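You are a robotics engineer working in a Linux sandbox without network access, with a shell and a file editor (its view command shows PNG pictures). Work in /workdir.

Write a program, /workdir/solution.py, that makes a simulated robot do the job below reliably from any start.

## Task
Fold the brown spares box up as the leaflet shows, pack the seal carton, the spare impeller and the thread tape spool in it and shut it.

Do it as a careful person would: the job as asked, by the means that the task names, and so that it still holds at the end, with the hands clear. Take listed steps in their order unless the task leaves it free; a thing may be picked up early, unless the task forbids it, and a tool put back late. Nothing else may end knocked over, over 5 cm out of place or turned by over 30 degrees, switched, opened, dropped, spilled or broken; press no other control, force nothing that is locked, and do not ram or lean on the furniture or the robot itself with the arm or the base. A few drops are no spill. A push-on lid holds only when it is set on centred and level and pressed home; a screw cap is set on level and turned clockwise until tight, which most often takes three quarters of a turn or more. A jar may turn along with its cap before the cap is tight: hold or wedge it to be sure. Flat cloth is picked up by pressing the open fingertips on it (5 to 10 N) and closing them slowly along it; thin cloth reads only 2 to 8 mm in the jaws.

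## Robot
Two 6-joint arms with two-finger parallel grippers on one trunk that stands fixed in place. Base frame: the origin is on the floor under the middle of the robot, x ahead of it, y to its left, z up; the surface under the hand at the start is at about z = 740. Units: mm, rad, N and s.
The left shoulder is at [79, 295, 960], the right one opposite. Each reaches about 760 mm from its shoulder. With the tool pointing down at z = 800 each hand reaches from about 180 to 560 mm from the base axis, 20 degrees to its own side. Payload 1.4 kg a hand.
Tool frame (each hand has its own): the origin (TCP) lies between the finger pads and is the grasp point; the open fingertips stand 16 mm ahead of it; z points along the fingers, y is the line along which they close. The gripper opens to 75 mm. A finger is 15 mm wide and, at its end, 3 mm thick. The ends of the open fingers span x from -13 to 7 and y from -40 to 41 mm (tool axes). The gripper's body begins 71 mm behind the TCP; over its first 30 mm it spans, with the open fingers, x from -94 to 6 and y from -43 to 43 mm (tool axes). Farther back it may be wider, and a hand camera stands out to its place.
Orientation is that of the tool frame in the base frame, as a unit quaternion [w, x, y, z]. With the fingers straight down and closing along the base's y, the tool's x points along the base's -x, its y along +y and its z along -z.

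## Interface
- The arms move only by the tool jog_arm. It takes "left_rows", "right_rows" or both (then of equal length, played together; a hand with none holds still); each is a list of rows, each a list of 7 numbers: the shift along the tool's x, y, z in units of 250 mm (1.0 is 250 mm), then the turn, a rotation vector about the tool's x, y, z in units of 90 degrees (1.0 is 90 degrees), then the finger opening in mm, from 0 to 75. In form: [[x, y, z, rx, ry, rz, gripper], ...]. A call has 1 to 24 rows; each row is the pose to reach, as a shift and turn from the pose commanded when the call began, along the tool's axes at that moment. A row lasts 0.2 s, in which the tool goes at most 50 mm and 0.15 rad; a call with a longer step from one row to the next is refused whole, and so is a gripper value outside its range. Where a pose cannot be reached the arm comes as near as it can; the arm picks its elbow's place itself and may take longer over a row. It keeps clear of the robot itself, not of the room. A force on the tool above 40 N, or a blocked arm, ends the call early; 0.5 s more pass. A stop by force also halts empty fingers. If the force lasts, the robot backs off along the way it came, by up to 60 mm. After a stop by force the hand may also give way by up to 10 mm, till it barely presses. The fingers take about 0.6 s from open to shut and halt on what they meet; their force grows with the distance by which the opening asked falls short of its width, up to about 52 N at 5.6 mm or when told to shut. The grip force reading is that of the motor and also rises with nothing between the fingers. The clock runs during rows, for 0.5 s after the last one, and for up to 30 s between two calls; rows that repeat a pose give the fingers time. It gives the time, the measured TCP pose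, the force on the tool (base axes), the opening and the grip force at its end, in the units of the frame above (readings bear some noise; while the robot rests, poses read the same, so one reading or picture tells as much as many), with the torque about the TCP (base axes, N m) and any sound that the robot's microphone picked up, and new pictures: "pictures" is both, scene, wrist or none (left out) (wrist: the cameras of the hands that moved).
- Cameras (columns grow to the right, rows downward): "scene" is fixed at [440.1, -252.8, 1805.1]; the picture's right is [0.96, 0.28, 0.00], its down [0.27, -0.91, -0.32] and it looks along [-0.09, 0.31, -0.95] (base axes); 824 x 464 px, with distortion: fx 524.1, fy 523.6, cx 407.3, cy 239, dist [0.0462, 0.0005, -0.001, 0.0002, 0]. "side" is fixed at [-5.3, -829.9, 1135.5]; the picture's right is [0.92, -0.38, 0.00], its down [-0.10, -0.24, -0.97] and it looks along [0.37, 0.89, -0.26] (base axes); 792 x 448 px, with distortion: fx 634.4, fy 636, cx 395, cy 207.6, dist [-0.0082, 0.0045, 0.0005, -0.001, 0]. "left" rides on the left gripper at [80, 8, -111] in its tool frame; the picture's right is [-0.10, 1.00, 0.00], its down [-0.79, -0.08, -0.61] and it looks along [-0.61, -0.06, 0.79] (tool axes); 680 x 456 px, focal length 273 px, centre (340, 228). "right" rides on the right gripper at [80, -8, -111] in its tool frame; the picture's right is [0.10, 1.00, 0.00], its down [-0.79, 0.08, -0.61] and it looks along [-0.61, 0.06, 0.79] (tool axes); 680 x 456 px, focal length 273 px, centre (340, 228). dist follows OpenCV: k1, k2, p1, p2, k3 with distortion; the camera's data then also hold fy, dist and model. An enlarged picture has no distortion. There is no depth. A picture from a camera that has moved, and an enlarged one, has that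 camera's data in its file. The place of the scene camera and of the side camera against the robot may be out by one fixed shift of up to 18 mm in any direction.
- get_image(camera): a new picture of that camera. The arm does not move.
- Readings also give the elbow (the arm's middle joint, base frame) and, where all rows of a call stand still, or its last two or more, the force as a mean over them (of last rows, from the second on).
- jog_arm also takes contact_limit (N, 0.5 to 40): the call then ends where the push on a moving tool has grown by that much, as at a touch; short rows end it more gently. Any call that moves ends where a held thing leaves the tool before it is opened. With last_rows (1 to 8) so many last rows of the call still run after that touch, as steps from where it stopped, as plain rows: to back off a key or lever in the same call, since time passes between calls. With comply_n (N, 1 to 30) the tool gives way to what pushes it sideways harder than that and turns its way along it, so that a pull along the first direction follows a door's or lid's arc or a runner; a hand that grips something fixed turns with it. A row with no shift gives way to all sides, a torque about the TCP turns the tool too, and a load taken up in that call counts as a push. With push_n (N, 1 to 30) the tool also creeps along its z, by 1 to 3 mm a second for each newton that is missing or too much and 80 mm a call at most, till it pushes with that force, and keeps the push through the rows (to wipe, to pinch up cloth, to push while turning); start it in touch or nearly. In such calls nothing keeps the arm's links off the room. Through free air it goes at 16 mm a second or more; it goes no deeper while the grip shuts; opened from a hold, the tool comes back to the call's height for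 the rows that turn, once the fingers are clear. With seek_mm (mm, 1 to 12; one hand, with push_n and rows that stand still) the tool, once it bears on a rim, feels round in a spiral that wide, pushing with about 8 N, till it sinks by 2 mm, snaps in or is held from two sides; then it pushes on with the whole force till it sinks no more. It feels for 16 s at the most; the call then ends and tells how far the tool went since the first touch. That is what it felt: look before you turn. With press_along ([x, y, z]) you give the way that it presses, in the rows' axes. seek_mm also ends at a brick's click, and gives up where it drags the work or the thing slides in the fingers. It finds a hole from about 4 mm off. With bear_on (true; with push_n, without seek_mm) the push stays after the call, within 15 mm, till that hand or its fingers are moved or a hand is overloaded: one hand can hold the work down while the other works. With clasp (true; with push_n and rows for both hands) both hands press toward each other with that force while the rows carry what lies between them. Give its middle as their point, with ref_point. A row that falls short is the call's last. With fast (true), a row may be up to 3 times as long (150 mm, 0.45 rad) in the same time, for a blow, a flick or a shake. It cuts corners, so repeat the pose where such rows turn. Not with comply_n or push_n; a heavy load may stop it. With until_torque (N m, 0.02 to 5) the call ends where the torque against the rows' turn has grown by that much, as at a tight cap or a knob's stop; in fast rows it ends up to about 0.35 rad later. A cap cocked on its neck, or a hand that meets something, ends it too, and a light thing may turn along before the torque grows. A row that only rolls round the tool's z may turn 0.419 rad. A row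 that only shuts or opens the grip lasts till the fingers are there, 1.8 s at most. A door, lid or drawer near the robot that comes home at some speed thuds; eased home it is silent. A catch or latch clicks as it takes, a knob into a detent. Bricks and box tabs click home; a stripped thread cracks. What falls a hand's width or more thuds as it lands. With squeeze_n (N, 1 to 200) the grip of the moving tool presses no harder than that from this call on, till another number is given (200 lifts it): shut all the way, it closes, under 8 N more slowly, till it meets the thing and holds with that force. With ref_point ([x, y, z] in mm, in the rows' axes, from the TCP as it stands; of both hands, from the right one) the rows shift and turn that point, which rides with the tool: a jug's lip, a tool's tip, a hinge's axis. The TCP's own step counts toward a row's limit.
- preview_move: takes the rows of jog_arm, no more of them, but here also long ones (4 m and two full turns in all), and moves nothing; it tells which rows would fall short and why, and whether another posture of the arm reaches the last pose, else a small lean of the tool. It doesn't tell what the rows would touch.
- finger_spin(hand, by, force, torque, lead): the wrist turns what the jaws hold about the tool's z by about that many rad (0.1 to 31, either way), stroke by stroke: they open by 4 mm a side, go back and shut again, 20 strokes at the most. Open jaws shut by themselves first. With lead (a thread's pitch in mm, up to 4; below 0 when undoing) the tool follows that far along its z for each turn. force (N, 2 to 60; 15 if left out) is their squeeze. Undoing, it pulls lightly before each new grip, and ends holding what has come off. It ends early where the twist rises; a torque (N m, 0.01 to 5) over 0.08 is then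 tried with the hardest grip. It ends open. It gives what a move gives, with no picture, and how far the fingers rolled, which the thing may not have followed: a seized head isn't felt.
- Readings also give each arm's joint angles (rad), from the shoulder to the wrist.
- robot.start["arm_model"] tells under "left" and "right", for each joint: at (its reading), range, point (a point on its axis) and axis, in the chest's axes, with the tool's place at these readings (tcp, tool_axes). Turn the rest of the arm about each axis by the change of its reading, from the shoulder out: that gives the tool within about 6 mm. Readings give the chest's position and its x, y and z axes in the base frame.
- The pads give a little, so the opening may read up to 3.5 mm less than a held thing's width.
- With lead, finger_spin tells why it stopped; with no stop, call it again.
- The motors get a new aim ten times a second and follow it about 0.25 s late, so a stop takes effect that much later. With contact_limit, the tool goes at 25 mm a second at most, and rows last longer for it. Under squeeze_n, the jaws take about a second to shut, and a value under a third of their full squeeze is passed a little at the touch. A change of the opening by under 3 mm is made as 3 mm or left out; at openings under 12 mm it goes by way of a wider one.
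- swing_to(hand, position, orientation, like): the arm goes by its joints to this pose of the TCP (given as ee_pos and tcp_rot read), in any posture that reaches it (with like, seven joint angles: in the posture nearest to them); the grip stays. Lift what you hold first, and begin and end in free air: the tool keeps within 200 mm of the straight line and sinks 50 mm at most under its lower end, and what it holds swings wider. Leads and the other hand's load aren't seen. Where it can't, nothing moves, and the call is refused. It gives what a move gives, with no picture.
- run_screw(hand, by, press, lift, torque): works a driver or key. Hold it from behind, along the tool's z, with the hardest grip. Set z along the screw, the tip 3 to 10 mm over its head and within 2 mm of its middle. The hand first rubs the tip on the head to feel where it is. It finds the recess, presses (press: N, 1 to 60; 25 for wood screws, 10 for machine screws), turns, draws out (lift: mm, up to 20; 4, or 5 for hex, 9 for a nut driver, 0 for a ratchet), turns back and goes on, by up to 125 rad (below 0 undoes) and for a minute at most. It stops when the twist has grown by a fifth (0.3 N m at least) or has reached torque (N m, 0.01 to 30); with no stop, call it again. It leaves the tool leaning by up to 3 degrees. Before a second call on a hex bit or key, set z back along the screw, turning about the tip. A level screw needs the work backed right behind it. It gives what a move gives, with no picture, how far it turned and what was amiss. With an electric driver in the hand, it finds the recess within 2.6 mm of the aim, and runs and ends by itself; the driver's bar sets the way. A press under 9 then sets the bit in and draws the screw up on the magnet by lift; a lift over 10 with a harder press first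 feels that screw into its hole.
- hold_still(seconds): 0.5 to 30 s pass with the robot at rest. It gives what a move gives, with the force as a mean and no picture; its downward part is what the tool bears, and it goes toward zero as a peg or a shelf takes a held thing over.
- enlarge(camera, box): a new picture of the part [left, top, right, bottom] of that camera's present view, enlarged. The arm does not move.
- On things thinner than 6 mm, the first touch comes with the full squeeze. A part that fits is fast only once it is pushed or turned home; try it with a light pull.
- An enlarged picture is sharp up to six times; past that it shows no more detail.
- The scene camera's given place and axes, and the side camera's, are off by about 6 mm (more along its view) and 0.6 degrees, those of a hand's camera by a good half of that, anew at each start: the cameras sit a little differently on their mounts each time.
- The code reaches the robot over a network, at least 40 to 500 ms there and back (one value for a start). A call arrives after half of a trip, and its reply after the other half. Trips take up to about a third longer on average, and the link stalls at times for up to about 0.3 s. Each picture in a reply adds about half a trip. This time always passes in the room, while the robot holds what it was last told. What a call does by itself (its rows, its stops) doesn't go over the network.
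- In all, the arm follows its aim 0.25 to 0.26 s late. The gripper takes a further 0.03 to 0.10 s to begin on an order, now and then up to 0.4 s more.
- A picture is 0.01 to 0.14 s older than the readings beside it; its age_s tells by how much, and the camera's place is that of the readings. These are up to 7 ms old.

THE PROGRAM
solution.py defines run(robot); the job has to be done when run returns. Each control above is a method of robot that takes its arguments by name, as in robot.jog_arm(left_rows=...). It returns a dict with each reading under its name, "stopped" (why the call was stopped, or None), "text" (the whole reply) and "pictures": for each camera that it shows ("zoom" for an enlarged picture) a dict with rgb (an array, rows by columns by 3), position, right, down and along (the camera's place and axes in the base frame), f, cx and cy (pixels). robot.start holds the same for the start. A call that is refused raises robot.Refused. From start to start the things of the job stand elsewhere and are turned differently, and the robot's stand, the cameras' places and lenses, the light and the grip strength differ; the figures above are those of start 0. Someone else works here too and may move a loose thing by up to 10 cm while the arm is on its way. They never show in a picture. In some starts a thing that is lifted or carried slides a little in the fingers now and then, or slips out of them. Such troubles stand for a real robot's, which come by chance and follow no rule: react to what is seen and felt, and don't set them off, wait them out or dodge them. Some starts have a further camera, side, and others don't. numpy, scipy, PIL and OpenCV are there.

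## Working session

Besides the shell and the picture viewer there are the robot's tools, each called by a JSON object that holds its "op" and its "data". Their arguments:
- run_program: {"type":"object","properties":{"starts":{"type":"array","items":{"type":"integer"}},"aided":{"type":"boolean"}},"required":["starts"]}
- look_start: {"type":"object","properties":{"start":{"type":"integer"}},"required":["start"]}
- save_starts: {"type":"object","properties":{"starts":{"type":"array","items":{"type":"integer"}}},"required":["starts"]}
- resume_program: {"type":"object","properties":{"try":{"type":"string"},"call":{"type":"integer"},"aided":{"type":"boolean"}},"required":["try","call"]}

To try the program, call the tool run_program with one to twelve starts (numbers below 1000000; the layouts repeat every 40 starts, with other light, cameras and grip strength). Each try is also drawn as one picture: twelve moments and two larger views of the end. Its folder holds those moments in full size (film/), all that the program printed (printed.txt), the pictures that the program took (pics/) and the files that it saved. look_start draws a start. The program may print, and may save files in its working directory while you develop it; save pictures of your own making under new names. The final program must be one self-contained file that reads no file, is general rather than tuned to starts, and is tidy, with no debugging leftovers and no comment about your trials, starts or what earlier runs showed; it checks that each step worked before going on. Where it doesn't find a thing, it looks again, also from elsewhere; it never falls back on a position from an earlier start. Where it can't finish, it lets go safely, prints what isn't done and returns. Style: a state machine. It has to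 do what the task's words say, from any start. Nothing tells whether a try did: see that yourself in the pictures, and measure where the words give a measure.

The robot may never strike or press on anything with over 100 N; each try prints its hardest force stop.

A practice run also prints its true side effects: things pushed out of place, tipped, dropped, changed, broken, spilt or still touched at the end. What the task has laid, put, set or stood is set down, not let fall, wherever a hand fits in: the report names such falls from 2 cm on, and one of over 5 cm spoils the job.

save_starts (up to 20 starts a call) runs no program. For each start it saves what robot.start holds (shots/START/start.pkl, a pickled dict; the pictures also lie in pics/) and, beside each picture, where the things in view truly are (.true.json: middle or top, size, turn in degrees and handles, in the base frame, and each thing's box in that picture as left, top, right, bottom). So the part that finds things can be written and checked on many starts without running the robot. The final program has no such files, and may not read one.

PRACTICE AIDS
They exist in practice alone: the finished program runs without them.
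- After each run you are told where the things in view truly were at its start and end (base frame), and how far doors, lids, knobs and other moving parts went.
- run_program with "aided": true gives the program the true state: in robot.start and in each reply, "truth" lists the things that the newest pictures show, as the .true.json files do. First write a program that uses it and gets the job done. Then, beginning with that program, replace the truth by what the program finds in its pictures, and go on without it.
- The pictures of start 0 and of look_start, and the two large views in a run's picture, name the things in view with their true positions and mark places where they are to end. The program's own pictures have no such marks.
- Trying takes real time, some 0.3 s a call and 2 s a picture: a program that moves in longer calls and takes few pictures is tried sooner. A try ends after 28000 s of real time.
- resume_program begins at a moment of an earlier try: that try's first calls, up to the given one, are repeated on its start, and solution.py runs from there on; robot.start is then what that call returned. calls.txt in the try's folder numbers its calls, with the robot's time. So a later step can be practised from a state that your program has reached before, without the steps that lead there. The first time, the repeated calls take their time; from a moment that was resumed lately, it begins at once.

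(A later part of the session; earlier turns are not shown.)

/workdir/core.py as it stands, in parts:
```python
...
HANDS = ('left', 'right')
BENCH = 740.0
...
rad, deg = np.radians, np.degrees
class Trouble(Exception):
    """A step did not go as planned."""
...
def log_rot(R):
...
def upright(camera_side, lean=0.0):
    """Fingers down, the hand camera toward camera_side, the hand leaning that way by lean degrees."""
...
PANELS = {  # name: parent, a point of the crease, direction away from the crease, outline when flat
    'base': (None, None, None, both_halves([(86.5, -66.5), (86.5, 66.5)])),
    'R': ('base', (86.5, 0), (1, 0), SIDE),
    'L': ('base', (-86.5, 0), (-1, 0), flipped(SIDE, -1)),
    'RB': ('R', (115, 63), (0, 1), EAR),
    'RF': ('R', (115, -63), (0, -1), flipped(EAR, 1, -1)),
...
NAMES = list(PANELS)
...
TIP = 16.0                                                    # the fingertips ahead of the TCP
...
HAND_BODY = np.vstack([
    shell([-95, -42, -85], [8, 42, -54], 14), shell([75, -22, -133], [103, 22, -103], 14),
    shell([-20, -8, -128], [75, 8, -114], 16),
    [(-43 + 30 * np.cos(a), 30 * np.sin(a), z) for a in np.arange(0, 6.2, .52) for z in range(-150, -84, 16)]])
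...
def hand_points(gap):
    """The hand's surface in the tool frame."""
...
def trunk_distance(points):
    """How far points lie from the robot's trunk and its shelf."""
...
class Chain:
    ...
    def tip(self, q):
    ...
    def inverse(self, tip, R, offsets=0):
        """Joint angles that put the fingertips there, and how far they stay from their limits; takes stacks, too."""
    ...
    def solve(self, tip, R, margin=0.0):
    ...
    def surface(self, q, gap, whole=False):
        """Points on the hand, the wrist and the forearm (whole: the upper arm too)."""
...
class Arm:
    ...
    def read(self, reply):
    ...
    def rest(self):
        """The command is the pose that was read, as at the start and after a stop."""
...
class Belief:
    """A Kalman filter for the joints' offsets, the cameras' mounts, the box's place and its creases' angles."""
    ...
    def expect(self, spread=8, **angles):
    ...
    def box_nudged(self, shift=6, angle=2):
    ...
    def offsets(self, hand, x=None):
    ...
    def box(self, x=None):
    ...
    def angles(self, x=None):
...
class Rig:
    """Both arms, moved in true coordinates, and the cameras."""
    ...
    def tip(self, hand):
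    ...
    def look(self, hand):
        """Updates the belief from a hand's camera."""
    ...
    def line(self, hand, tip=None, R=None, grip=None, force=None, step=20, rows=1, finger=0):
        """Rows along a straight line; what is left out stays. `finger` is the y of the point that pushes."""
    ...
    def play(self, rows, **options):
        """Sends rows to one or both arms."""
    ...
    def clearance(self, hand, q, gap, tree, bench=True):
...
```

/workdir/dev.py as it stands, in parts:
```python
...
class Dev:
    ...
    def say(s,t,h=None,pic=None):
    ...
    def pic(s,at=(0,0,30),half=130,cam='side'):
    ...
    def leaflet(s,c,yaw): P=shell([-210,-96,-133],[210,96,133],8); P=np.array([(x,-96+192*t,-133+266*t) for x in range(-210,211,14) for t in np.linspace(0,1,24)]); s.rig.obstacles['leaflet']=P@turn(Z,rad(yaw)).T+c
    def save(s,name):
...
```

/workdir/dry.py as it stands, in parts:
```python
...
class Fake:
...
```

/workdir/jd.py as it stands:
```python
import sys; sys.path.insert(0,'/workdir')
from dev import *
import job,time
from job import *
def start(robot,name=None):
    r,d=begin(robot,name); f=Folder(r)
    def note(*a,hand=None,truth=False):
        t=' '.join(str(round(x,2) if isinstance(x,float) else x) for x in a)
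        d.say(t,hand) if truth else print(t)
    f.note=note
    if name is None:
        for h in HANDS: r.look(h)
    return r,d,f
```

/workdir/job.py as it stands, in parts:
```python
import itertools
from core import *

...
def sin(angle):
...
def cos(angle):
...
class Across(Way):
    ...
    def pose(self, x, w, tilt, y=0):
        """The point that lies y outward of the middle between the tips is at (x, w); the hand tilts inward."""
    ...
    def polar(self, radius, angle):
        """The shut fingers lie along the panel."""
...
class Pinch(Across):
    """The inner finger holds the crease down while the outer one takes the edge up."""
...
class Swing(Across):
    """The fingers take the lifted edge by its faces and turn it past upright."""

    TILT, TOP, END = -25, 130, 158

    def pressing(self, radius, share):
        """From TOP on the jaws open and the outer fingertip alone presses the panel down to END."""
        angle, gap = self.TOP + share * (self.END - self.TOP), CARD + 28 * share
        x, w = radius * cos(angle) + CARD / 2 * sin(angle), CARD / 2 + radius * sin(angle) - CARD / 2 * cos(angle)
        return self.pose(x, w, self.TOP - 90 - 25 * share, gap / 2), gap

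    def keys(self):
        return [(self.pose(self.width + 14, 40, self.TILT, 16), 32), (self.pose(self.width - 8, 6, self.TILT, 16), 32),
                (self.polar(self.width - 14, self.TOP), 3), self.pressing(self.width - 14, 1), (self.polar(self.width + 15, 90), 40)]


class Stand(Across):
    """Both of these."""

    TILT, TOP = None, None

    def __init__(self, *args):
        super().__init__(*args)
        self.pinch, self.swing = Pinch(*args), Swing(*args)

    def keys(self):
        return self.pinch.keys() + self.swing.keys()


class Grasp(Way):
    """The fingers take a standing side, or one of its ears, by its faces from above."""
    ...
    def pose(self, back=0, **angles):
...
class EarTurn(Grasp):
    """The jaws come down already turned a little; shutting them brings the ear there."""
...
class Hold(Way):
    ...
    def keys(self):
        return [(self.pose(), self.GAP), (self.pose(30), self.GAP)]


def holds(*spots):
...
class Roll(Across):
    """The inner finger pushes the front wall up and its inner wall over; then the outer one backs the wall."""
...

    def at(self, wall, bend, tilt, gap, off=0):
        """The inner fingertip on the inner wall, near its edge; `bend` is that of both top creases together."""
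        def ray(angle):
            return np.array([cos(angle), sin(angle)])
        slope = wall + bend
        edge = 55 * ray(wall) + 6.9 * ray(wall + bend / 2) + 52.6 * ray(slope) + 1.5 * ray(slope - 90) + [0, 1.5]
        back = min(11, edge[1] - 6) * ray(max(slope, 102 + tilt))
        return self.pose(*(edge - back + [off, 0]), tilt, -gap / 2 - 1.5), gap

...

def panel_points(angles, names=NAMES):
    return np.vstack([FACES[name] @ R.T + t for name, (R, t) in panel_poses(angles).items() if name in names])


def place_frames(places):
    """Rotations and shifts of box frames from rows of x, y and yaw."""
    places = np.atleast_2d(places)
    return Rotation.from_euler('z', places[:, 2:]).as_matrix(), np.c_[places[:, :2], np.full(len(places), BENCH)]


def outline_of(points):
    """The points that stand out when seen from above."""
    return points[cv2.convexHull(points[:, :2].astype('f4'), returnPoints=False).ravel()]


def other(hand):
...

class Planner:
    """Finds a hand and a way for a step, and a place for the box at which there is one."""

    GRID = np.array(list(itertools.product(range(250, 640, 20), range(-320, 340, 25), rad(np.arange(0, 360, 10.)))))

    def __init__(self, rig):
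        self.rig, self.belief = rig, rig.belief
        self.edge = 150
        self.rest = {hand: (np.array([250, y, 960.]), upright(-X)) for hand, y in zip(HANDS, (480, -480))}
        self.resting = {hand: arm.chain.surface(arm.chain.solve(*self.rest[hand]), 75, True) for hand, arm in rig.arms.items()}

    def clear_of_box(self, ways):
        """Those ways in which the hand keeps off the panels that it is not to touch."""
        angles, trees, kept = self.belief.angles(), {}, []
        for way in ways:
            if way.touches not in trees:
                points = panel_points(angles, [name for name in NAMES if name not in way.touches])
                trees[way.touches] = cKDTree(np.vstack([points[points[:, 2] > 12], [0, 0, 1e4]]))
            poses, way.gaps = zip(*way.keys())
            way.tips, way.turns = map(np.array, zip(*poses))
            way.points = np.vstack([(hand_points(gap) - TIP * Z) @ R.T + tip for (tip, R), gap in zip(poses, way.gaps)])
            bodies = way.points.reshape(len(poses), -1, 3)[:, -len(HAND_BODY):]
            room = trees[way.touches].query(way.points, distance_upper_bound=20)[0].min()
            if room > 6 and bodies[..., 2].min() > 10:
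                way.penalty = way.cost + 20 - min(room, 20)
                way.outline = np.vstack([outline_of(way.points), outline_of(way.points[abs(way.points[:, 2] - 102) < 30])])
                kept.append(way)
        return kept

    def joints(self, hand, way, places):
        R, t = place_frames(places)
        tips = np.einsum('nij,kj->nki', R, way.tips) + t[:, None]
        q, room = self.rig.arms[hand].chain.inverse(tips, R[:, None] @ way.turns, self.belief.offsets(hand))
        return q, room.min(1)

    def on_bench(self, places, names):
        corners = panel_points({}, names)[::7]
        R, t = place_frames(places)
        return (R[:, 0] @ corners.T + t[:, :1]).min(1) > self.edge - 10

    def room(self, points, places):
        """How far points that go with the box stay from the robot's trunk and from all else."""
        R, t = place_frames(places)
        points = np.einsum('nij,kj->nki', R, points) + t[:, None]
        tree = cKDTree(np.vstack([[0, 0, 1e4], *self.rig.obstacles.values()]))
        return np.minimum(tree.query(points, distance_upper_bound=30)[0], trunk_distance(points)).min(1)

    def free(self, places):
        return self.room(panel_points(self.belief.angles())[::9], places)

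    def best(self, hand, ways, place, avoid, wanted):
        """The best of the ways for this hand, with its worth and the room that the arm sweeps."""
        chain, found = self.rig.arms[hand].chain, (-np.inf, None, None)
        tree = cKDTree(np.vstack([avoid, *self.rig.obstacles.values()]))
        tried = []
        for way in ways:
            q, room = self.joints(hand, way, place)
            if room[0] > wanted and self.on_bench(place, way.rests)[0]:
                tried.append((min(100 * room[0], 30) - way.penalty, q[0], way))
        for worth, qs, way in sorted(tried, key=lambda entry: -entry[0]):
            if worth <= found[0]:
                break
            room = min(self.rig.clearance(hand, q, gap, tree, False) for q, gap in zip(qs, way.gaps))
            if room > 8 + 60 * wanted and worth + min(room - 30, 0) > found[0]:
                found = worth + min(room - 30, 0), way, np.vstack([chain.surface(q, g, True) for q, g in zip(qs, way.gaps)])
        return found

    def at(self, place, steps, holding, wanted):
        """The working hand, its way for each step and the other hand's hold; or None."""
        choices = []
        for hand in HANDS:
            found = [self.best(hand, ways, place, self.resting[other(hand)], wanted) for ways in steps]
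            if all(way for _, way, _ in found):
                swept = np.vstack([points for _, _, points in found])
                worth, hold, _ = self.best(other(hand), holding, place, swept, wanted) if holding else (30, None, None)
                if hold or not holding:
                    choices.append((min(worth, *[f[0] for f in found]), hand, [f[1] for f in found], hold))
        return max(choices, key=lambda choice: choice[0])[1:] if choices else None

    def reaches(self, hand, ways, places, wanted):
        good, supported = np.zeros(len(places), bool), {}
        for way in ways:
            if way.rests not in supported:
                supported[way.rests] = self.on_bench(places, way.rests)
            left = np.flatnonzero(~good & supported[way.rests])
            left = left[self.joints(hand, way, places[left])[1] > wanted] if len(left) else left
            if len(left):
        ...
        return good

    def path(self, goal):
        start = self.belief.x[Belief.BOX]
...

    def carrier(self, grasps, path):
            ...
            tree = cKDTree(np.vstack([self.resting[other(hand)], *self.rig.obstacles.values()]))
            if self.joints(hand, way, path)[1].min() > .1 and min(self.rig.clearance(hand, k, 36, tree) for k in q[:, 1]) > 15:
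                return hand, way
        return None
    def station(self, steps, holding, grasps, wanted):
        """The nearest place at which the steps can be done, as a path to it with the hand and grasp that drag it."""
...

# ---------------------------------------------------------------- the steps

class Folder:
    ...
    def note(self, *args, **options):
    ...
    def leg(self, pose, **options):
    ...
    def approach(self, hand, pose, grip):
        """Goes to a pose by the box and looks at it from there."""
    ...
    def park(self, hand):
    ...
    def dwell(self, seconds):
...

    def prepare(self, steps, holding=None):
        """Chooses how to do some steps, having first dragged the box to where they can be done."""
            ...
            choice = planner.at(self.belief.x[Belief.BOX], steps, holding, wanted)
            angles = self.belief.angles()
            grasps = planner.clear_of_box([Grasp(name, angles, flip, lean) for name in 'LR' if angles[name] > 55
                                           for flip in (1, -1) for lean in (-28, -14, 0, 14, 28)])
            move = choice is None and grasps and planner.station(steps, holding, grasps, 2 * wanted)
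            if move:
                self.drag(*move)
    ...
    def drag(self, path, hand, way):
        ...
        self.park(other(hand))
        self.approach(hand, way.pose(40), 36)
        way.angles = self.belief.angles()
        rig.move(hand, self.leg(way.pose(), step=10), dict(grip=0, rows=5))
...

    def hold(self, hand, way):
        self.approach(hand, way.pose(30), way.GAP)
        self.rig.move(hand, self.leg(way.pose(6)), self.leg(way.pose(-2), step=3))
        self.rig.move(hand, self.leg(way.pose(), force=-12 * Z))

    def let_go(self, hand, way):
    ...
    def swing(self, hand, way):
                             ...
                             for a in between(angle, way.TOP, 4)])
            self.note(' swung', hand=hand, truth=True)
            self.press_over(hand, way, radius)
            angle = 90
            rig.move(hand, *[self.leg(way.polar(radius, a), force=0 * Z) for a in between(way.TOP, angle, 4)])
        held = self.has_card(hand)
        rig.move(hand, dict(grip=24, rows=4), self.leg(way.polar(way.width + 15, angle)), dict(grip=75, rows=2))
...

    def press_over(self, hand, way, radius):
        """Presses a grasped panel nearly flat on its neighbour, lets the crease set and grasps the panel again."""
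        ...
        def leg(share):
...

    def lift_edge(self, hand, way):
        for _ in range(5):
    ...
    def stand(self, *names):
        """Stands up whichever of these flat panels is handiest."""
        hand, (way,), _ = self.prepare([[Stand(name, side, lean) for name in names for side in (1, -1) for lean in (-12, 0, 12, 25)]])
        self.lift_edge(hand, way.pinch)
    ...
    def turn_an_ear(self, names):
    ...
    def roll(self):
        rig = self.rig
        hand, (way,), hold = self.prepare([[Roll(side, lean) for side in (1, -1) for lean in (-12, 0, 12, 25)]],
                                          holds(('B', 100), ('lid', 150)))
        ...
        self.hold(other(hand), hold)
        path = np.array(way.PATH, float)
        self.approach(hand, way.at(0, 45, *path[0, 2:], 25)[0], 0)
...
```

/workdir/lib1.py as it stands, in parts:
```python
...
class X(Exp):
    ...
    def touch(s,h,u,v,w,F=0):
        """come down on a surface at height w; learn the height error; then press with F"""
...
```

```bash
cd /workdir
python - <<'E'
s=open('job.py').read()
a=s.index("    TILT, TOP, END = -25, 130, 158"); b=s.index("class Stand(")
s=s[:a]+'''    TILT, TOP = -25, 150

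    def keys(self):
        return [(self.pose(self.width + 14, 40, self.TILT, 16), 32), (self.pose(self.width - 8, 6, self.TILT, 16), 32),
                (self.polar(self.width - 14, 120), 3), (self.polar(self.width - 14, self.TOP), 3), (self.polar(self.width + 15, 90), 40)]


'''+s[b:]
a=s.index("    def press_over(self"); b=s.index("    def lift_edge(")
s=s[:a]+s[b:]
s=s.replace('''            self.note(' swung', hand=hand, truth=True)
            self.press_over(hand, way, radius)
            angle = 90
''','''            self.note(' swung', hand=hand, truth=True)
            self.dwell(12)
            self.note(' held', deg(log_rot(rig.tip(hand)[1] @ self.leg(way.polar(radius, way.TOP))['R'].T)), hand=hand, truth=True)
            angle = 90
''')
open('job.py','w').write(s)
E
cat > t1.py <<'E'
from dry import *
from jd import *
F=Fake(10); Rig.look=lambda s,h,**k: 1
r,d,f=start(F); r.obstacles={}; P=f.planner
G=P.GRID[(P.GRID[:,0]<560)]
for top in (140,145,150,155):
  Swing.TOP=top
  for first in (0,1):
    r.belief.expect(1,L=88*first)
    ways=P.clear_of_box([Stand('R', side, lean) for side in (1, -1) for lean in (-12, 0, 12, 25,35)])
    out=[]
    for h in HANDS:
        g=P.reaches(h,ways,G,.15); y=deg(G[g,2]).round(); out.append((h,int(g.sum()),{int(a):int((y==a).sum()) for a in np.unique(y)[::2] if (y==a).sum()>15}))
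    print(top,first,[w.label[1:3] for w in ways],out[0])
E
python t1.py
```

```text
140 0 [(1, -12), (1, 0), (1, 12), (1, 25), (1, 35), (-1, -12), (-1, 0), (-1, 12), (-1, 25), (-1, 35)] ('left', 3409, {0: 25, 20: 102, 40: 189, 60: 241, 80: 223, 100: 155, 120: 71, 190: 18, 210: 82, 230: 142, 250: 154, 270: 149, 290: 86, 310: 37})
140 1 [(1, -12), (1, 0), (1, 12), (1, 25), (1, 35), (-1, -12), (-1, 0), (-1, 12), (-1, 25), (-1, 35)] ('left', 3409, {0: 25, 20: 102, 40: 189, 60: 241, 80: 223, 100: 155, 120: 71, 190: 18, 210: 82, 230: 142, 250: 154, 270: 149, 290: 86, 310: 37})
145 0 [(1, -12), (1, 0), (1, 12), (1, 25), (1, 35), (-1, -12), (-1, 0), (-1, 12), (-1, 25), (-1, 35)] ('left', 3092, {20: 78, 40: 185, 60: 231, 80: 211, 100: 140, 120: 54, 200: 36, 220: 114, 240: 148, 260: 148, 280: 116, 300: 50})
145 1 [(1, -12), (1, 0), (1, 12), (1, 25), (1, 35), (-1, -12), (-1, 0), (-1, 12), (-1, 25), (-1, 35)] ('left', 3092, {20: 78, 40: 185, 60: 231, 80: 211, 100: 140, 120: 54, 200: 36, 220: 114, 240: 148, 260: 148, 280: 116, 300: 50})
150 0 [(1, -12), (1, 0), (1, 12), (1, 25), (1, 35), (-1, -12), (-1, 0), (-1, 12), (-1, 25), (-1, 35)] ('left', 2801, {20: 71, 40: 173, 60: 225, 80: 199, 100: 123, 120: 43, 210: 48, 230: 121, 250: 151, 270: 148, 290: 71, 310: 22})
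150 1 [(1, -12), (1, 0), (1, 12), (-1, -12), (-1, 0), (-1, 12)] ('left', 1342, {30: 49, 50: 96, 70: 112, 90: 111, 110: 32, 240: 59, 260: 100, 280: 69, 300: 27})
155 0 [(1, 0), (1, 12), (-1, 0), (-1, 12)] ('left', 1103, {30: 47, 50: 84, 70: 93, 90: 84, 110: 16, 230: 17, 250: 71, 270: 86, 290: 37})
155 1 [] ('left', 0, {})
```

```bash
cd /workdir && python - <<'E'
s=open('job.py').read()
s=s.replace("TILT, TOP = -25, 150","TILT, TOP = -25, 149")
s=s.replace("return [(self.pose(), self.GAP), (self.pose(30), self.GAP)]","return [(self.pose(30), self.GAP), (self.pose(), self.GAP)]")
s=s.replace('''            grasps = planner.clear_of_box([Grasp(name, angles, flip, lean) for name in 'LR' if angles[name] > 55
                                           for flip in (1, -1) for lean in (-28, -14, 0, 14, 28)])
            move = choice is None and grasps and planner.station(steps, holding, grasps, 2 * wanted)
''','''            move = choice is None and planner.station(steps, holding, planner.clear_of_box(holds(('base', 25))), 2 * wanted)
''').replace('''            angles = self.belief.angles()
            move''','''            move''')
a=s.index("        self.approach(hand, way.pose(40), 36)\n        way.angles"); b=s.index("    def hold(self, hand, way)")
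s=s[:a]+'''        self.hold(hand, way, 6)
        rows = []
        for place in self.planner.path(path[-1])[1:]:
            self.belief.x[Belief.BOX] = place
            rows += rig.line(hand, **self.leg(way.pose()))
        rig.play({hand: rows})
        rig.move(hand, dict(force=-2 * Z, rows=4))
        self.let_go(hand, way)
        self.belief.box_nudged(8, 4)
        self.note('dragged', rig.look(hand), self.belief.x[Belief.BOX][:2], deg(self.belief.x[44]), truth=True)

'''+s[b:]
s=s.replace("def hold(self, hand, way):","def hold(self, hand, way, press=12):").replace("self.rig.move(hand, self.leg(way.pose(), force=-12 * Z))","self.rig.move(hand, self.leg(way.pose(), force=-press * Z))")
s=s.replace("min(self.rig.clearance(hand, k, 36, tree) for k in q[:, 1]) > 15","min(self.rig.clearance(hand, k, 70, tree, False) for k in q[:, 1]) > 15")
open('job.py','w').write(s)
E
cat > solution.py <<'E'
import sys; sys.path.insert(0,'/workdir')
from jd import *
def run(robot):
    r,d,f=start(robot); B=r.belief; d.leaflet((688,129,873),-73)
    n=f.stand('L','R'); d.save('side1'); f.stand('LR'.replace(n,'')); d.pic(); d.save('sides')
    h,(w,),_=f.prepare([[Pinch('I',s,l) for s in(1,-1) for l in (-12,0,12,25)]]); f.lift_edge(h,w); d.save('pinchI')
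    left=['LF','RF','LB','RB']
    while left: left.remove(f.turn_an_ear(left))
    d.pic(); d.save('ears')
E
time python dry.py 10 v | cut -c1-1500
```

```text
calls 120 ["plan left [('R', -1, 25, 0)] None", "drag left ('base', 25, 0, 0) [410.   5.] 40.0", "plan left [('L', 1, 12, 0)] None", "plan right [('I', 1, 25, 0)] None", "plan right [('LF', 1, 0)] ('lid', 180, 150, 0)", "drag right ('base', 25, 270, 0) [390.   5.] 30.0", "plan left [('RB', 1, -12)] ('F', -82, 120, 0)", "drag left ('base', 25, 30, 20) [370.   5.] 40.0", "plan right [('RF', -1, -12)] ('lid', 180, 210, 0)", '']Traceback (most recent call last):
  File "/workdir/dry.py", line 26, in <module>
    with contextlib.redirect_stdout(f): runpy.run_path('/workdir/solution.py')['run'](F)
                                        ~~~~~~~~~~~~~~~~~~~~~~~~~~~~~~~~~~~~~~~~~~~~~^^^
  File "/workdir/solution.py", line 8, in run
    while left: left.remove(f.turn_an_ear(left))
                            ~~~~~~~~~~~~~^^^^^^
  File "/workdir/job.py", line 492, in turn_an_ear
    hand, (way,), hold = self.prepare([[EarTurn(name, angles, flip, lean) for name in names for flip in (1, -1)
                         ~~~~~~~~~~~~^^^^^^^^^^^^^^^^^^^^^^^^^^^^^^^^^^^^^^^^^^^^^^^^^^^^^^^^^^^^^^^^^^^^^^^^^^
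                                        for lean in (-12, 0, 12)]], holds(('F', -82), ('B', 100), ('lid', 180)))
                                        ^^^^^^^^^^^^^^^^^^^^^^^^^^^^^^^^^^^^^^^^^^^^^^^^^^^^^^^^^^^^^^^^^^^^^^^^
  File "/workdir/job.py", line 373, in prepare
    raise Trouble('there is no place at which the hands reach the box')
core.Trouble: there is no place at which the hands reach the box

real	2m1.733s
user	2m1.452s
sys	0m0.442s
```

```bash
cd /workdir && python - <<'E'
s=open('job.py').read()
a=s.index("class Planner:"); b=s.index("# ---------------------------------------------------------------- the steps")
s=s[:a]+'''class Planner:
    """Finds a hand and a way for a step, a place for the box at which there is one, and a route to that place."""

    AXES = np.arange(220, 680, 20), np.arange(-380, 400, 20), rad(np.arange(0, 360, 10))
    GRID = np.stack(np.meshgrid(*AXES, indexing='ij'), -1).reshape(-1, 3)
    CORNER, VOXEL, VOXELS = np.array([-100, -800, BENCH]), 8, (140, 200, 48)
    LEVER = np.array([1, 1, 170])       # a turn of one radian counts as so many millimetres

    def __init__(self, rig):
        self.rig, self.belief = rig, rig.belief
        self.edge = 150
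        self.rest = {hand: (np.array([250, y, 960.]), upright(-X)) for hand, y in zip(HANDS, (480, -480))}
        self.resting = {hand: arm.chain.surface(arm.chain.solve(*self.rest[hand]), 75, True) for hand, arm in rig.arms.items()}
        self.field = None

    def voxels(self, points):
        return tuple(np.moveaxis(np.clip((points - self.CORNER) / self.VOXEL + .5, 0, np.array(self.VOXELS) - 1).astype(int), -1, 0))

    def map_room(self):
        """Maps how far each point lies from the robot's trunk and from the things on the bench."""
        empty = np.ones(self.VOXELS, bool)
        empty[self.voxels(np.vstack([self.CORNER, *self.rig.obstacles.values()]))] = False
        points = np.moveaxis(np.indices(self.VOXELS), 0, -1) * self.VOXEL + self.CORNER
        self.field = np.minimum(distance_transform_edt(empty) * self.VOXEL, trunk_distance(points))

    def room(self, points, places):
        """How far points that go with the box stay from all else."""
        R, t = place_frames(places)
        return self.field[self.voxels(points @ R.transpose(0, 2, 1) + t[:, None])].min(1)

    def on_bench(self, places, names):
        R, t = place_frames(places)
        return (R[:, 0, :2] @ np.vstack([PANELS[name][3] for name in names]).T + t[:, :1]).min(1) > self.edge - 5

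    def free(self, places):
        """How much room the box has at these places; none where it would not lie safely on the bench."""
        points = panel_points(self.belief.angles())
        points = np.vstack([points[::60], outline_of(points), outline_of(points[points[:, 2] < 12], 20)])
        return np.where(self.on_bench(places + [25, 0, 0], ('base', 'B')), self.room(points, places), -1)

    def clear_of_box(self, ways):
        """Those ways in which the hand keeps off the panels that it is not to touch."""
        angles, trees, kept = self.belief.angles(), {}, []
        for way in ways:
            if way.touches not in trees:
                points = panel_points(angles, [name for name in NAMES if name not in way.touches])
                trees[way.touches] = cKDTree(np.vstack([points[points[:, 2] > 12], [0, 0, 1e4]]))
            poses, way.gaps = zip(*way.keys())
            way.tips, way.turns = map(np.array, zip(*poses))
            hands = np.array([(hand_points(gap) - TIP * Z) @ R.T + tip for (tip, R), gap in zip(poses, way.gaps)])
            way.points = hands.reshape(-1, 3)
            room = trees[way.touches].query(way.points, distance_upper_bound=20)[0].min()
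            if room > 6 and hands[:, -len(HAND_BODY):, 2].min() > 10:
                way.penalty = way.cost + 20 - min(room, 20)
                way.outline = np.vstack([outline_of(way.points[way.points[:, 2] < top]) for top in (way.points[:, 2].min() + 25, 125, 999)
                                         if top > way.points[:, 2].min()])
                kept.append(way)
        return kept

    def pair(self, ways, holding):
        """Notes for each way which holds leave it room."""
        for way in ways:
            tree = cKDTree(way.points)
            way.holds = np.array([tree.query(hold.points[::3], distance_upper_bound=30)[0].min() > 22 for hold in holding], bool)

    def joints(self, hand, way, places):
        R, t = place_frames(places)
        q, slack = self.rig.arms[hand].chain.inverse(way.tips @ R.transpose(0, 2, 1) + t[:, None], R[:, None] @ way.turns,
                                                     self.belief.offsets(hand))
        return q, slack.min(1)

    def reaches(self, hand, ways, places, wanted):
        """For each way and place, whether the hand gets there."""
        good = np.zeros((len(ways), len(places)), bool)
        for row, way in zip(good, ways):
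            left = np.flatnonzero(self.on_bench(places - [100 * wanted, 0, 0], way.rests))
            left = left[self.joints(hand, way, places[left])[1] > wanted]
            row[left] = self.room(way.outline, places[left]) > 8 + 70 * wanted
        return good

    def ranked(self, hand, ways, place, avoid, wanted):
        """The ways that this hand can take at a place, the best first, each with its worth and the arm's joints."""
        tree = cKDTree(np.vstack([avoid, *self.rig.obstacles.values()]))
        tried = [(way, *self.joints(hand, way, place)) for way, good in zip(ways, self.reaches(hand, ways, place, wanted)) if good[0]]
        for way, q, slack in sorted(tried, key=lambda entry: entry[0].penalty - min(100 * entry[2][0], 30))[:20]:
            room = min(self.rig.clearance(hand, k, gap, tree, False) for k, gap in zip(q[0], way.gaps))
            if room > 8 + 70 * wanted:
                yield min(100 * slack[0], 30) - way.penalty + min(room - 30, 0), way, q[0]

    def at(self, place, ways, holding, wanted):
        """The working hand, its way and the other hand's hold; or None."""
        place, choices = np.atleast_2d(place), []
        for hand in HANDS:
            for worth, way, q in islice(self.ranked(hand, ways, place, self.resting[other(hand)], wanted), 3):
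                if not holding:
                    choices.append((worth, hand, way, None))
                    continue
                swept = np.vstack([self.rig.arms[hand].chain.surface(k, gap, True) for k, gap in zip(q, way.gaps)])
                holds_left = list(compress(holding, way.holds))
                choices += [(min(worth, other_worth), hand, way, hold) for other_worth, hold, _ in
                            islice(self.ranked(other(hand), holds_left, place, swept, wanted), 3)]
        return max(choices, key=lambda choice: choice[0])[1:] if choices else None

    def change(self, start, goal):
        change = goal - start
        change[..., 2] = (change[..., 2] + np.pi) % (2 * np.pi) - np.pi
        return change

    def routes(self):
        """The cost of sliding the box to each place of the grid, and each place's forerunner."""
        here = self.belief.x[Belief.BOX]
        room, shape = self.free(self.GRID), [len(axis) for axis in self.AXES]
        reached = np.min([np.linalg.norm(self.GRID[:, :2] - arm.chain.foot[:2], axis=1) for arm in self.rig.arms.values()], 0) < 640
        distance = np.linalg.norm(self.change(here, self.GRID) * self.LEVER, axis=1)
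        usable = reached & (room >= np.minimum(max(self.free(here[None])[0], 0) + distance / 8 - 4, 14))
        cells, index = np.indices(shape).reshape(3, -1).T, np.arange(len(room))
        near = np.flatnonzero(usable & (distance < 45))
        links = [(np.full(len(near), len(room)), near, distance[near] + 1)]
        for step in product((-1, 0, 1), repeat=3):
            to = np.ravel_multi_index((cells + step).T, shape, mode=('clip', 'clip', 'wrap'))
            keep = usable & usable[to] & (to != index)
            length = np.linalg.norm(self.change(self.GRID[keep], self.GRID[to[keep]]) * self.LEVER, axis=1)
            links.append((index[keep], to[keep], length * np.interp(room[to[keep]], [10, 35], [3, 1])))
        source, target, cost = map(np.concatenate, zip(*links))
        cost, before = dijkstra(csr_matrix((cost, (source, target)), (len(room) + 1,) * 2), indices=len(room), return_predecessors=True)
        return np.where(room > 16, cost[:-1], np.inf), before

    def station(self, ways, holding, wanted):
        """A route to the nearest place at which one of the ways can be taken, or None."""
        cost, before = self.routes()
        order = np.argsort(cost)[:np.isfinite(cost).sum()]
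        failed = np.full((1, 3), 1e4)
        for cells in np.array_split(order, len(order) // 1000 + 1):
            good = np.zeros(len(cells), bool)
            for hand in HANDS:
                works = self.reaches(hand, ways, self.GRID[cells], wanted)
                left = np.flatnonzero(works.any(0))
                held = not holding or np.array([way.holds for way in ways]) @ self.reaches(other(hand), holding, self.GRID[cells[left]], wanted)
                good[left] |= (works[:, left] & held).any(0)
            for cell in cells[good]:
                if len(failed) > 60 or np.linalg.norm(self.change(self.GRID[cell], failed) * self.LEVER, axis=1).min() < 38:
                    continue
                if self.at(self.GRID[cell], ways, holding, wanted):
                    route = [cell]
                    while before[route[0]] < len(self.GRID):
                        route.insert(0, before[route[0]])
                    return self.GRID[route]
                failed = np.vstack([failed, self.GRID[cell]])
        return None

    def path(self, goal):
        """Places on the straight way from where the box is to the goal."""
        start = self.belief.x[Belief.BOX]
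        change = self.change(start, goal)
        return start + np.linspace(0, 1, int(np.linalg.norm(change * self.LEVER) / 14) + 2)[:, None] * change

    def carrier(self, route):
        """The farthest place of a route to which one hand can slide the box, with that hand and its hold."""
        holding = self.clear_of_box(holds(('base', 25)))
        for goal in route[::-1]:
            path = self.path(goal)
            room = self.free(path)
            if len(route) > 1 and room.min() < min(room[0] - 5, 12):
                continue
            tried = [(way.penalty - min(100 * self.joints(hand, way, path)[1].min(), 30), hand, way) for hand in HANDS
                     for way, good in zip(holding, self.reaches(hand, holding, path[::-1][::2], .08)) if good.all()]
            for _, hand, way in sorted(tried, key=lambda entry: entry[0])[:12]:
                tree = cKDTree(np.vstack([self.resting[other(hand)], *self.rig.obstacles.values()]))
                q, slack = self.joints(hand, way, path)
                if slack.min() > .08 and min(self.rig.clearance(hand, k, way.GAP, tree, False) for k in q[::3, 1]) > 12:
                    return goal, hand, way
        raise Trouble('neither hand can slide the box')


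'''+s[b:]
s=s.replace("import itertools\n","from itertools import compress, islice, product\nfrom scipy.ndimage import distance_transform_edt\nfrom scipy.sparse import csr_matrix\nfrom scipy.sparse.csgraph import dijkstra\n")
s=s.replace('''    places = np.atleast_2d(places)
    return Rotation.from_euler('z', places[:, 2:]).as_matrix(), np.c_[places[:, :2], np.full(len(places), BENCH)]''','''    c, s, zero = np.cos(places[:, 2]), np.sin(places[:, 2]), np.zeros(len(places))
    return np.stack([c, -s, zero, s, c, zero, zero, zero, zero + 1], -1).reshape(-1, 3, 3), np.c_[places[:, :2], zero + BENCH]''')
s=s.replace('''def outline_of(points):
    """The points that stand out when seen from above."""
    return points[cv2.convexHull(points[:, :2].astype('f4'), returnPoints=False).ravel()]''','''def outline_of(points, step=None):
    """The points that stand out when seen from above; with a step, the outermost one of each strip."""
    if step is None:
        return points[cv2.convexHull(points[:, :2].astype('f4'), returnPoints=False).ravel()]
    strips = [(points[points[:, 1 - k] // step == strip], k) for k in (0, 1) for strip in np.unique(points[:, 1 - k] // step)]
    return np.array([strip[end(strip[:, k])] for strip, k in strips for end in (np.argmin, np.argmax)])''')
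a=s.index("    def prepare(self"); b=s.index("    def hold(self, hand, way")
s=s[:a]+'''    def prepare(self, ways, holding=()):
        """Chooses how to do a step, having first slid the box to where it can be done."""
        planner = self.planner
        planner.map_room()
        ways, holding = planner.clear_of_box(ways), planner.clear_of_box(holding)
        planner.pair(ways, holding)
        for count in range(7):
            choice = planner.at(self.belief.x[Belief.BOX], ways, holding, .07 if count else .12)
            if choice:
                self.note('plan', choice[0], choice[1].label, choice[2] and choice[2].label)
                self.park(other(choice[0]))
                return choice
            routes = (planner.station(ways, holding, wanted) for wanted in (.22, .14, .09))
            route = next((route for route in routes if route is not None), None)
            if route is None:
                break
            self.slide(*planner.carrier(route))
        raise Trouble('there is no place at which the hands reach the box')

    def slide(self, goal, hand, way):
        """Slides the box over the bench under two fingertips."""
        rig, rows = self.rig, []
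        self.note('slide', hand, way.label, goal[:2], deg(goal[2]))
        self.park(other(hand))
        self.hold(hand, way, 6)
        for place in self.planner.path(goal)[1:]:
            self.belief.x[Belief.BOX] = place
            rows += rig.line(hand, **self.leg(way.pose()))
        rig.play({hand: rows})
        rig.move(hand, dict(force=-2 * Z, rows=4))
        self.let_go(hand, way)
        self.belief.box_nudged(8, 4)
        self.note('slid', rig.look(hand), self.belief.x[Belief.BOX][:2], deg(self.belief.x[44]), truth=True)

'''+s[b:]
s=s.replace("hand, (way,), _ = self.prepare([[Stand(name, side, lean) for name in names for side in (1, -1) for lean in (-12, 0, 12, 25)]])","hand, way, _ = self.prepare([Stand(name, side, lean) for name in names for side in (1, -1) for lean in (-12, 0, 12, 25, 35)])")
s=s.replace('''        hand, (way,), hold = self.prepare([[EarTurn(name, angles, flip, lean) for name in names for flip in (1, -1)
                                            for lean in (-12, 0, 12)]], holds(('F', -82), ('B', 100), ('lid', 180)))''','''        spots = [('lid', 150), ('lid', 205)] + ([('F', -85), ('I', -150)] if angles['I'] < 5 else [('B', 100)])
        hand, way, hold = self.prepare([EarTurn(name, angles, flip, lean) for name in names for flip in (1, -1)
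                                        for lean in (-12, 0, 12)], holds(*spots))''')
s=s.replace('''        hand, (way,), hold = self.prepare([[Roll(side, lean) for side in (1, -1) for lean in (-12, 0, 12, 25)]],''','''        hand, way, hold = self.prepare([Roll(side, lean) for side in (1, -1) for lean in (-12, 0, 12, 25)],''')
open('job.py','w').write(s)
E
cat > solution.py <<'E'
import sys; sys.path.insert(0,'/workdir')
from jd import *
def run(robot):
    r,d,f=start(robot); B=r.belief; d.leaflet((688,129,873),-73)
    n=f.stand('L','R'); d.save('side1'); f.stand('LR'.replace(n,'')); d.pic(); d.save('sides')
    left=['LB','RB']
    while left: left.remove(f.turn_an_ear(left))
    h,w,_=f.prepare([Pinch('I',s,l) for s in(1,-1) for l in (-12,0,12,25)]); f.lift_edge(h,w); d.save('pinchI')
    left=['LF','RF']
    while left: left.remove(f.turn_an_ear(left))
    d.pic(); d.save('ears')
E
time python dry.py 10 v 2>&1| cut -c1-1500 | tail -5
```

```text
calls 140 ["plan left ('R', -1, 25, 0) None", "slide left ('base', 25, 0, 0) [420.  20.] 40.0", "plan left ('L', 1, 12, 0) None", "slide left ('base', 25, 90, 0) [420.  20.] 30.0", "plan left ('RB', 1, 0) ('I', -150, 120, 0)", "slide left ('base', 25, 90, 0) [400.  40.] 20.0", "plan left ('LB', -1, -12) ('I', -150, 180, 0)", "plan right ('I', 1, 25, 0) None", "plan right ('LF', 1, 0) ('lid', 150, 180, 0)", "slide right ('base', 25, 270, 36) [380.  20.] 20.0", "plan right ('RF', -1, -12) ('lid', 150, 210, 0)", '']
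real	0m7.976s
user	0m7.088s
sys	0m1.010s
```

```bash
cd /workdir && python - <<'E'
s=open('job.py').read()
a=s.index("    def at(self, wall, bend, tilt, gap, off=0):"); b=s.index("def panel_points")
s=s[:a]+'''    # the wall's angle, that of both top creases together, the hand's tilt, the opening, the push inward and downward
    RISE = np.array([(0, 22, -28, 0, 0, 0), (15, 38, -28, 0, 1.5, -1), (35, 45, -25, 0, 2, -.5), (60, 45, -20, 30, 2, .5),
                     (85, 48, -15, 60, 2, 2), (90, 70, -10, 62, 1, 4), (90, 95, -4, 56, 0, 5)])
    TUCK = np.array([(90, 95, -4, 56, 0, 5), (90, 115, 0, 49, 0, 6), (90, 135, 0, 40, 0, 6), (90, 155, 0, 28, 0, 5), (90, 172, 0, 16, 0, 4)])

    def at(self, wall, bend, tilt, gap, off=0):
        """The inner fingertip on the inner wall, near its edge."""
        def ray(angle):
            return np.array([cos(angle), sin(angle)])
        slope = wall + bend
        edge = 55 * ray(wall) + 6.9 * ray(wall + bend / 2) + 52.6 * ray(slope) + 1.5 * ray(slope - 90) + [0, 1.5]
        back = min(11, edge[1] - 6) * ray(max(slope, 102 + tilt)) if slope < 180 else 11 * ray(slope)
        return self.pose(*(edge - back + [off, 0]), tilt, -gap / 2 - 1.5 * (slope < 180)), gap

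    def keys(self):
        return [self.at(0, 45, -28, 0, 25)] + [self.at(*k[:4]) for k in (*self.RISE, self.TUCK[-1])] + [(self.pose(-3.5, 80, 0), 40)]


'''+s[b:]
a=s.index("        path = np.array(way.PATH, float)")
s=s[:a]+'''        path = np.vstack([way.RISE, way.TUCK[1:]])
        self.approach(hand, way.at(0, 45, *path[0, 2:4], 25)[0], 0)
        path[0, 1] = self.belief.angles()['I']
        rig.move(hand, self.leg(way.at(*path[0, :4], 12)[0], step=8), self.leg(way.at(*path[0, :4])[0], step=4))
        inward = self.belief.box()[0] @ Y
        for a, b in zip(path, path[1:]):
            rig.move(hand, *[self.leg(way.at(*k[:4])[0], grip=k[3], force=k[4] * inward - k[5] * Z, finger=-way.outer * k[3] / 2)
                             for k in np.linspace(a, b, 6)[1:]])
            self.note(' roll', b, self.belief.box()[0].T @ (rig.tip(hand)[0] - self.leg(way.at(*b[:4])[0])['tip']), hand=hand, truth=True)
        return hand, way, hold
'''
open('job.py','w').write(s)
E
cat >> solution.py <<'E'
    H,way,hold=f.roll(); d.pic((0,-50,40),90); d.save('roll1')
    r.move(H,dict(grip=0,rows=5),squeeze_n=20); d.say('shut',H); d.pic((0,-50,40),90); print([l for l in r.reply['text'].split('\n') if not l.startswith(('left','right'))])
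    r.move(H,dict(grip=30,force=0*Z,rows=4),f.leg(way.pose(-3.5,85,0)),squeeze_n=200); d.say('off',H); f.let_go(other(H),hold); d.pic(); d.save('roll2')
E
python - <<'E'
import sys; sys.path.insert(0,'/workdir')
from job import *
w=Roll(1,0)
for k in w.TUCK: (p,R),g=w.at(*k[:4]); print(k,p.round(1),'outer pad v',round(p[1]-g/2,1))
E
time python dry.py 10 v 2>&1| cut -c1-1500 | tail -5 | cut -c500-
```

```text
[90 95 -4 56  0  5] [  0.  -47.8  57.1] outer pad v -75.8
[ 90 115   0  49   0   6] [  0.  -46.8  44. ] outer pad v -71.3
[ 90 135   0  40   0   6] [  0.  -49.6  30.8] outer pad v -69.6
[ 90 155   0  28   0   5] [  0.  -54.8  20.9] outer pad v -68.8
[ 90 172   0  16   0   4] [  0.  -60.3  16. ] outer pad v -68.3
 150, 210, 0)", "plan right ('F', 1, 25, 0) ('lid', 150, 180, 0)", "['time: 0.0', 'chest position: [-0.0, 0.1, 960.1]', 'chest axes: [[1.0, 0.0, 0.0], [0.0, 1.0, 0.0], [0.0, 0.0, 1.0]]']", '']
real	0m8.309s
user	0m7.605s
sys	0m0.911s
```

{"op": "run_program", "data": {"starts": [10], "aided": true}}

```text
start 10: the program ran to its end; ended at 605 s after 288 calls; force stops 0; side effects: none; picture: runs/042_start10/film.png
truly, at the start (base frame, mm): brown spares box middle [392.0, -16.0, 741.0], turned 45.0 degrees; seal carton middle [253.0, -260.0, 752.0], turned 23.0 degrees; brown spares box inside top [391.0, -15.0, 743.0], turned 45.0 degrees; spare impeller middle [469.0, -253.0, 751.0], turned -74.0 degrees; thread tape spool middle [620.0, -203.0, 749.0], turned -129.0 degrees; brown spares box left back ear middle [246.0, -31.0, 741.0], turned to 0.0 degrees (shut 90.0, open 0.0); brown spares box back wall middle [326.0, 50.0, 741.0], turned to -0.0 degrees (shut 90.0, open 0.0); brown spares box left front ear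 middle [377.0, -162.0, 741.0], turned to -0.0 degrees (shut 90.0, open 0.0); brown spares box left lid wing middle [188.0, 43.0, 741.0], turned to 0.0 degrees (shut 90.0, open 0.0); brown spares box lid middle [263.0, 113.0, 741.0], turned to -0.0 degrees (shut 90.0, open 0.0); brown spares box left side middle [311.0, -97.0, 741.0], turned to -0.0 degrees (shut 90.0, open 0.0); brown spares box lid flap middle [203.0, 173.0, 741.0], turned to 0.0 degrees (shut 90.0, open 0.0); brown spares box right back ear middle [407.0, 130.0, 741.0], turned to 0.0 degrees (shut 90.0, open 0.0); brown spares box right lid wing middle [333.0, 188.0, 741.0], turned to 0.0 degrees (shut 90.0, open 0.0); brown spares box front wall middle [459.0, -83.0, 741.0], turned to -0.0 degrees (shut 90.0, open 0.0); brown spares box wall top middle [481.0, -105.0, 741.0], turned to -0.0 degrees (shut 90.0, open 0.0)
truly, at the end (base frame, mm): brown spares box middle [343.0, -25.0, 741.0], turned 111.0 degrees; seal carton middle [256.0, -270.0, 752.0], turned 7.0 degrees; brown spares box inside top [341.0, -26.0, 743.0], turned 111.0 degrees; spare impeller middle [469.0, -253.0, 751.0], turned -74.0 degrees; thread tape spool middle [620.0, -203.0, 749.0], turned -129.0 degrees; brown spares box right front ear middle [398.0, 86.0, 769.0], turned to 8.5 degrees (shut 90.0, open 0.0); brown spares box left front ear middle [465.0, -85.0, 766.0], turned to -7.9 degrees (shut 90.0, open 0.0); brown spares box left side middle [378.0, -115.0, 767.0], turned to 69.4 degrees (shut 90.0, open 0.0); brown spares box right side middle [311.0, 56.0, 769.0], turned to 88.6 degrees (shut 90.0, open 0.0); brown spares box front wall middle [430.0, 9.0, 742.0], turned to 0.4 degrees (shut 90.0, open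 0.0); brown spares box wall top middle [459.0, 21.0, 742.0], turned to 1.1 degrees (shut 90.0, open 0.0); brown spares box inner wall middle [488.0, 32.0, 743.0], turned to 0.9 degrees (shut 90.0, open 0.0); brown spares box left back ear middle [293.0, -152.0, 766.0], turned to -8.6 degrees (shut 90.0, open 0.0); brown spares box right back ear middle [255.0, 4.0, 770.0], turned to 73.8 degrees (shut 90.0, open 0.0); brown spares box back wall middle [255.0, -60.0, 742.0], turned to 0.3 degrees (shut 90.0, open 0.0); brown spares box left lid wing middle [207.0, -188.0, 742.0], turned to 0.2 degrees (shut 90.0, open 0.0)
truly, parts that move: brown spares box left back ear turns from 90 (shut) to 0 (open) degrees: 0 at the start, -21.3 to 0.7 on the way, -8.6 at the end; brown spares box back wall turns from 90 (shut) to 0 (open) degrees: -0 at the start, -2.8 to 1.1 on the way, 0.3 at the end; brown spares box left front ear turns from 90 (shut) to 0 (open) degrees: -0 at the start, -21.1 to 0.3 on the way, -7.9 at the end; brown spares box left lid wing turns from 90 (shut) to 0 (open) degrees: 0 at the start, 0 to 0.2 on the way, 0.2 at the end; brown spares box lid turns from 90 (shut) to 0 (open) degrees: -0 at the start, -0.6 to 0.1 on the way, -0.6 at the end; brown spares box left side turns from 90 (shut) to 0 (open) degrees: -0 at the start, -0 to 145.6 on the way, 69.4 at the end; brown spares box lid flap turns from 90 (shut) to 0 (open) degrees: 0 at the start, 0 to 0 on the way, -0 at the end; brown spares box right back ear turns from 90 (shut) to 0 (open) degrees: 0 at the start, -27.8 to 126.2 on the way, 73.8 at the end
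base', 25, 90, 0) [420.  20.] 10.0
slid 0 [420.  20.] 10.0 {} [420, 1] 46.0
plan left ('LB', -1, 0) ('I', -150, 210, 0)
 seen {'LB': '88+-3.0', 'L': '90+-3.0'} fit 0.00 {} [420, 1] 46.0
plan right ('I', 1, 25, 0) None
pinched -3.0 2 [46.2, 45.4] {'LF': -11.1, 'L': 110.0, 'T': 1.7} [423, -7] 45.0
 seen {'I': '18+-8.0'} fit 0.00 {'LF': -8.5, 'L': 86.5} [422, -5] 45.0
SAVE pinchI call 188
plan right ('LF', 1, 0) ('lid', 150, 180, 0)
 seen {'LF': '88+-3.0', 'L': '90+-3.0'} fit 0.00 {'R': 82.9, 'RF': 9.1, 'I': 1.0} [340, 1] 116.0
slide right ('base', 25, 270, 36) [400.   0.] 10.0
slid 0 [400.   0.] 10.0 {} [338, -9] 115.0
plan right ('RF', -1, -12) ('lid', 150, 210, 0)
 seen {'RF': '88+-3.0', 'R': '89+-3.0'} fit 0.00 {'B': -2.8, 'L': 70.8, 'F': 1.5, 'R': 92.6, 'RF': 12.7} [338, -14] 114.0 tilt 2 743.0
SAVE ears call 238
plan right ('F', 1, 12, 0) ('lid', 150, 180, 0)
 roll [ 15.   38.  -28.    0.    1.5  -1. ] [0.2 5.5 2.1] {'B': 0.3, 'R': 91.1, 'RF': 8.8} [338, -19] 113.0 [   0.2 -151.    52.8] F[ 0.  -0.3 -1. ] g0.0/35.3
 roll [ 35.   45.  -25.    0.    2.   -0.5] [ 0.8 11.1  3.5] {} [338, -19] 113.0 [   0.8 -114.3   83.6] F[ 1.5  0.5 -0.2] g0.0/35.3
 roll [ 60.   45.  -20.   30.    2.    0.5] [-1.3  8.3  0.7] {} [338, -19] 113.0 [ -1.3 -92.8  92.8] F[-1.6 -0.3  0. ] g29.8/0.1
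 roll [ 85.  48. -15.  60.   2.   2.] [-6.2  6.8 -4.1] {} [338, -19] 113.0 [ -6.2 -65.4  83.2] F[-2.2 -1.2 -0.2] g60.0/0.1
 roll [ 90.  70. -10.  62.   1.   4.] [ -8.7  -2.5 -11.1] {} [338, -19] 113.0 [ -8.7 -58.5  62.2] F[-0.8 -0.7  0.4] g63.0/0.0
 roll [90. 95. -4. 56.  0.  5.] [-11.   -8.2 -12.9] {} [339, -19] 113.0 [-11.  -55.9  45.4] F[-0.3 -0.5 -0.3] g57.0/0.0
 roll [ 90. 115.   0.  49.   0.   6.] [-13.9  -9.  -15.7] {'L': 69.4} [339, -19] 113.0 [-13.9 -55.8  29.5] F[-1.8 -0.3  0.8] g50.0/0.0
 roll [ 90. 135.   0.  40.   0.   6.] [-12.2  -6.5 -15.9] {'F': 0.5} [339, -19] 113.0 [-12.2 -56.2  16.1] F[-0.7  0.7  1.4] g40.0/0.1
 roll [ 90. 155.   0.  28.   0.   5.] [ -9.2  -5.  -12.7] {'R': 89.2} [340, -20] 113.0 [ -9.2 -59.8   9.4] F[0.6 0.7 1.2] g27.0/0.0
 roll [ 90. 172.   0.  16.   0.   4.] [ -9.6  -3.4 -12.1] {} [340, -21] 113.0 [ -9.6 -63.7   5.2] F[0.5 0.1 0.2] g14.8/0.1
SAVE roll1 call 279
shut {} [340, -21] 113.0 [ -9.3 -64.3   5.2] F[-0.9 -0.6  0.4] g0.0/0.1
['time: 600.4', 'chest position: [-0.1, 0.1, 960.1]', 'chest axes: [[1.0, 0.0, 0.0001], [0.0, 1.0, 0.0], [-0.0001, 0.0, 1.0]]']
off {} [343, -25] 111.0 [ -2.4 -62.9  85.5] F[-1.3 -0.8 -0.1] g30.2/0.1
SAVE roll2 call 288
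```

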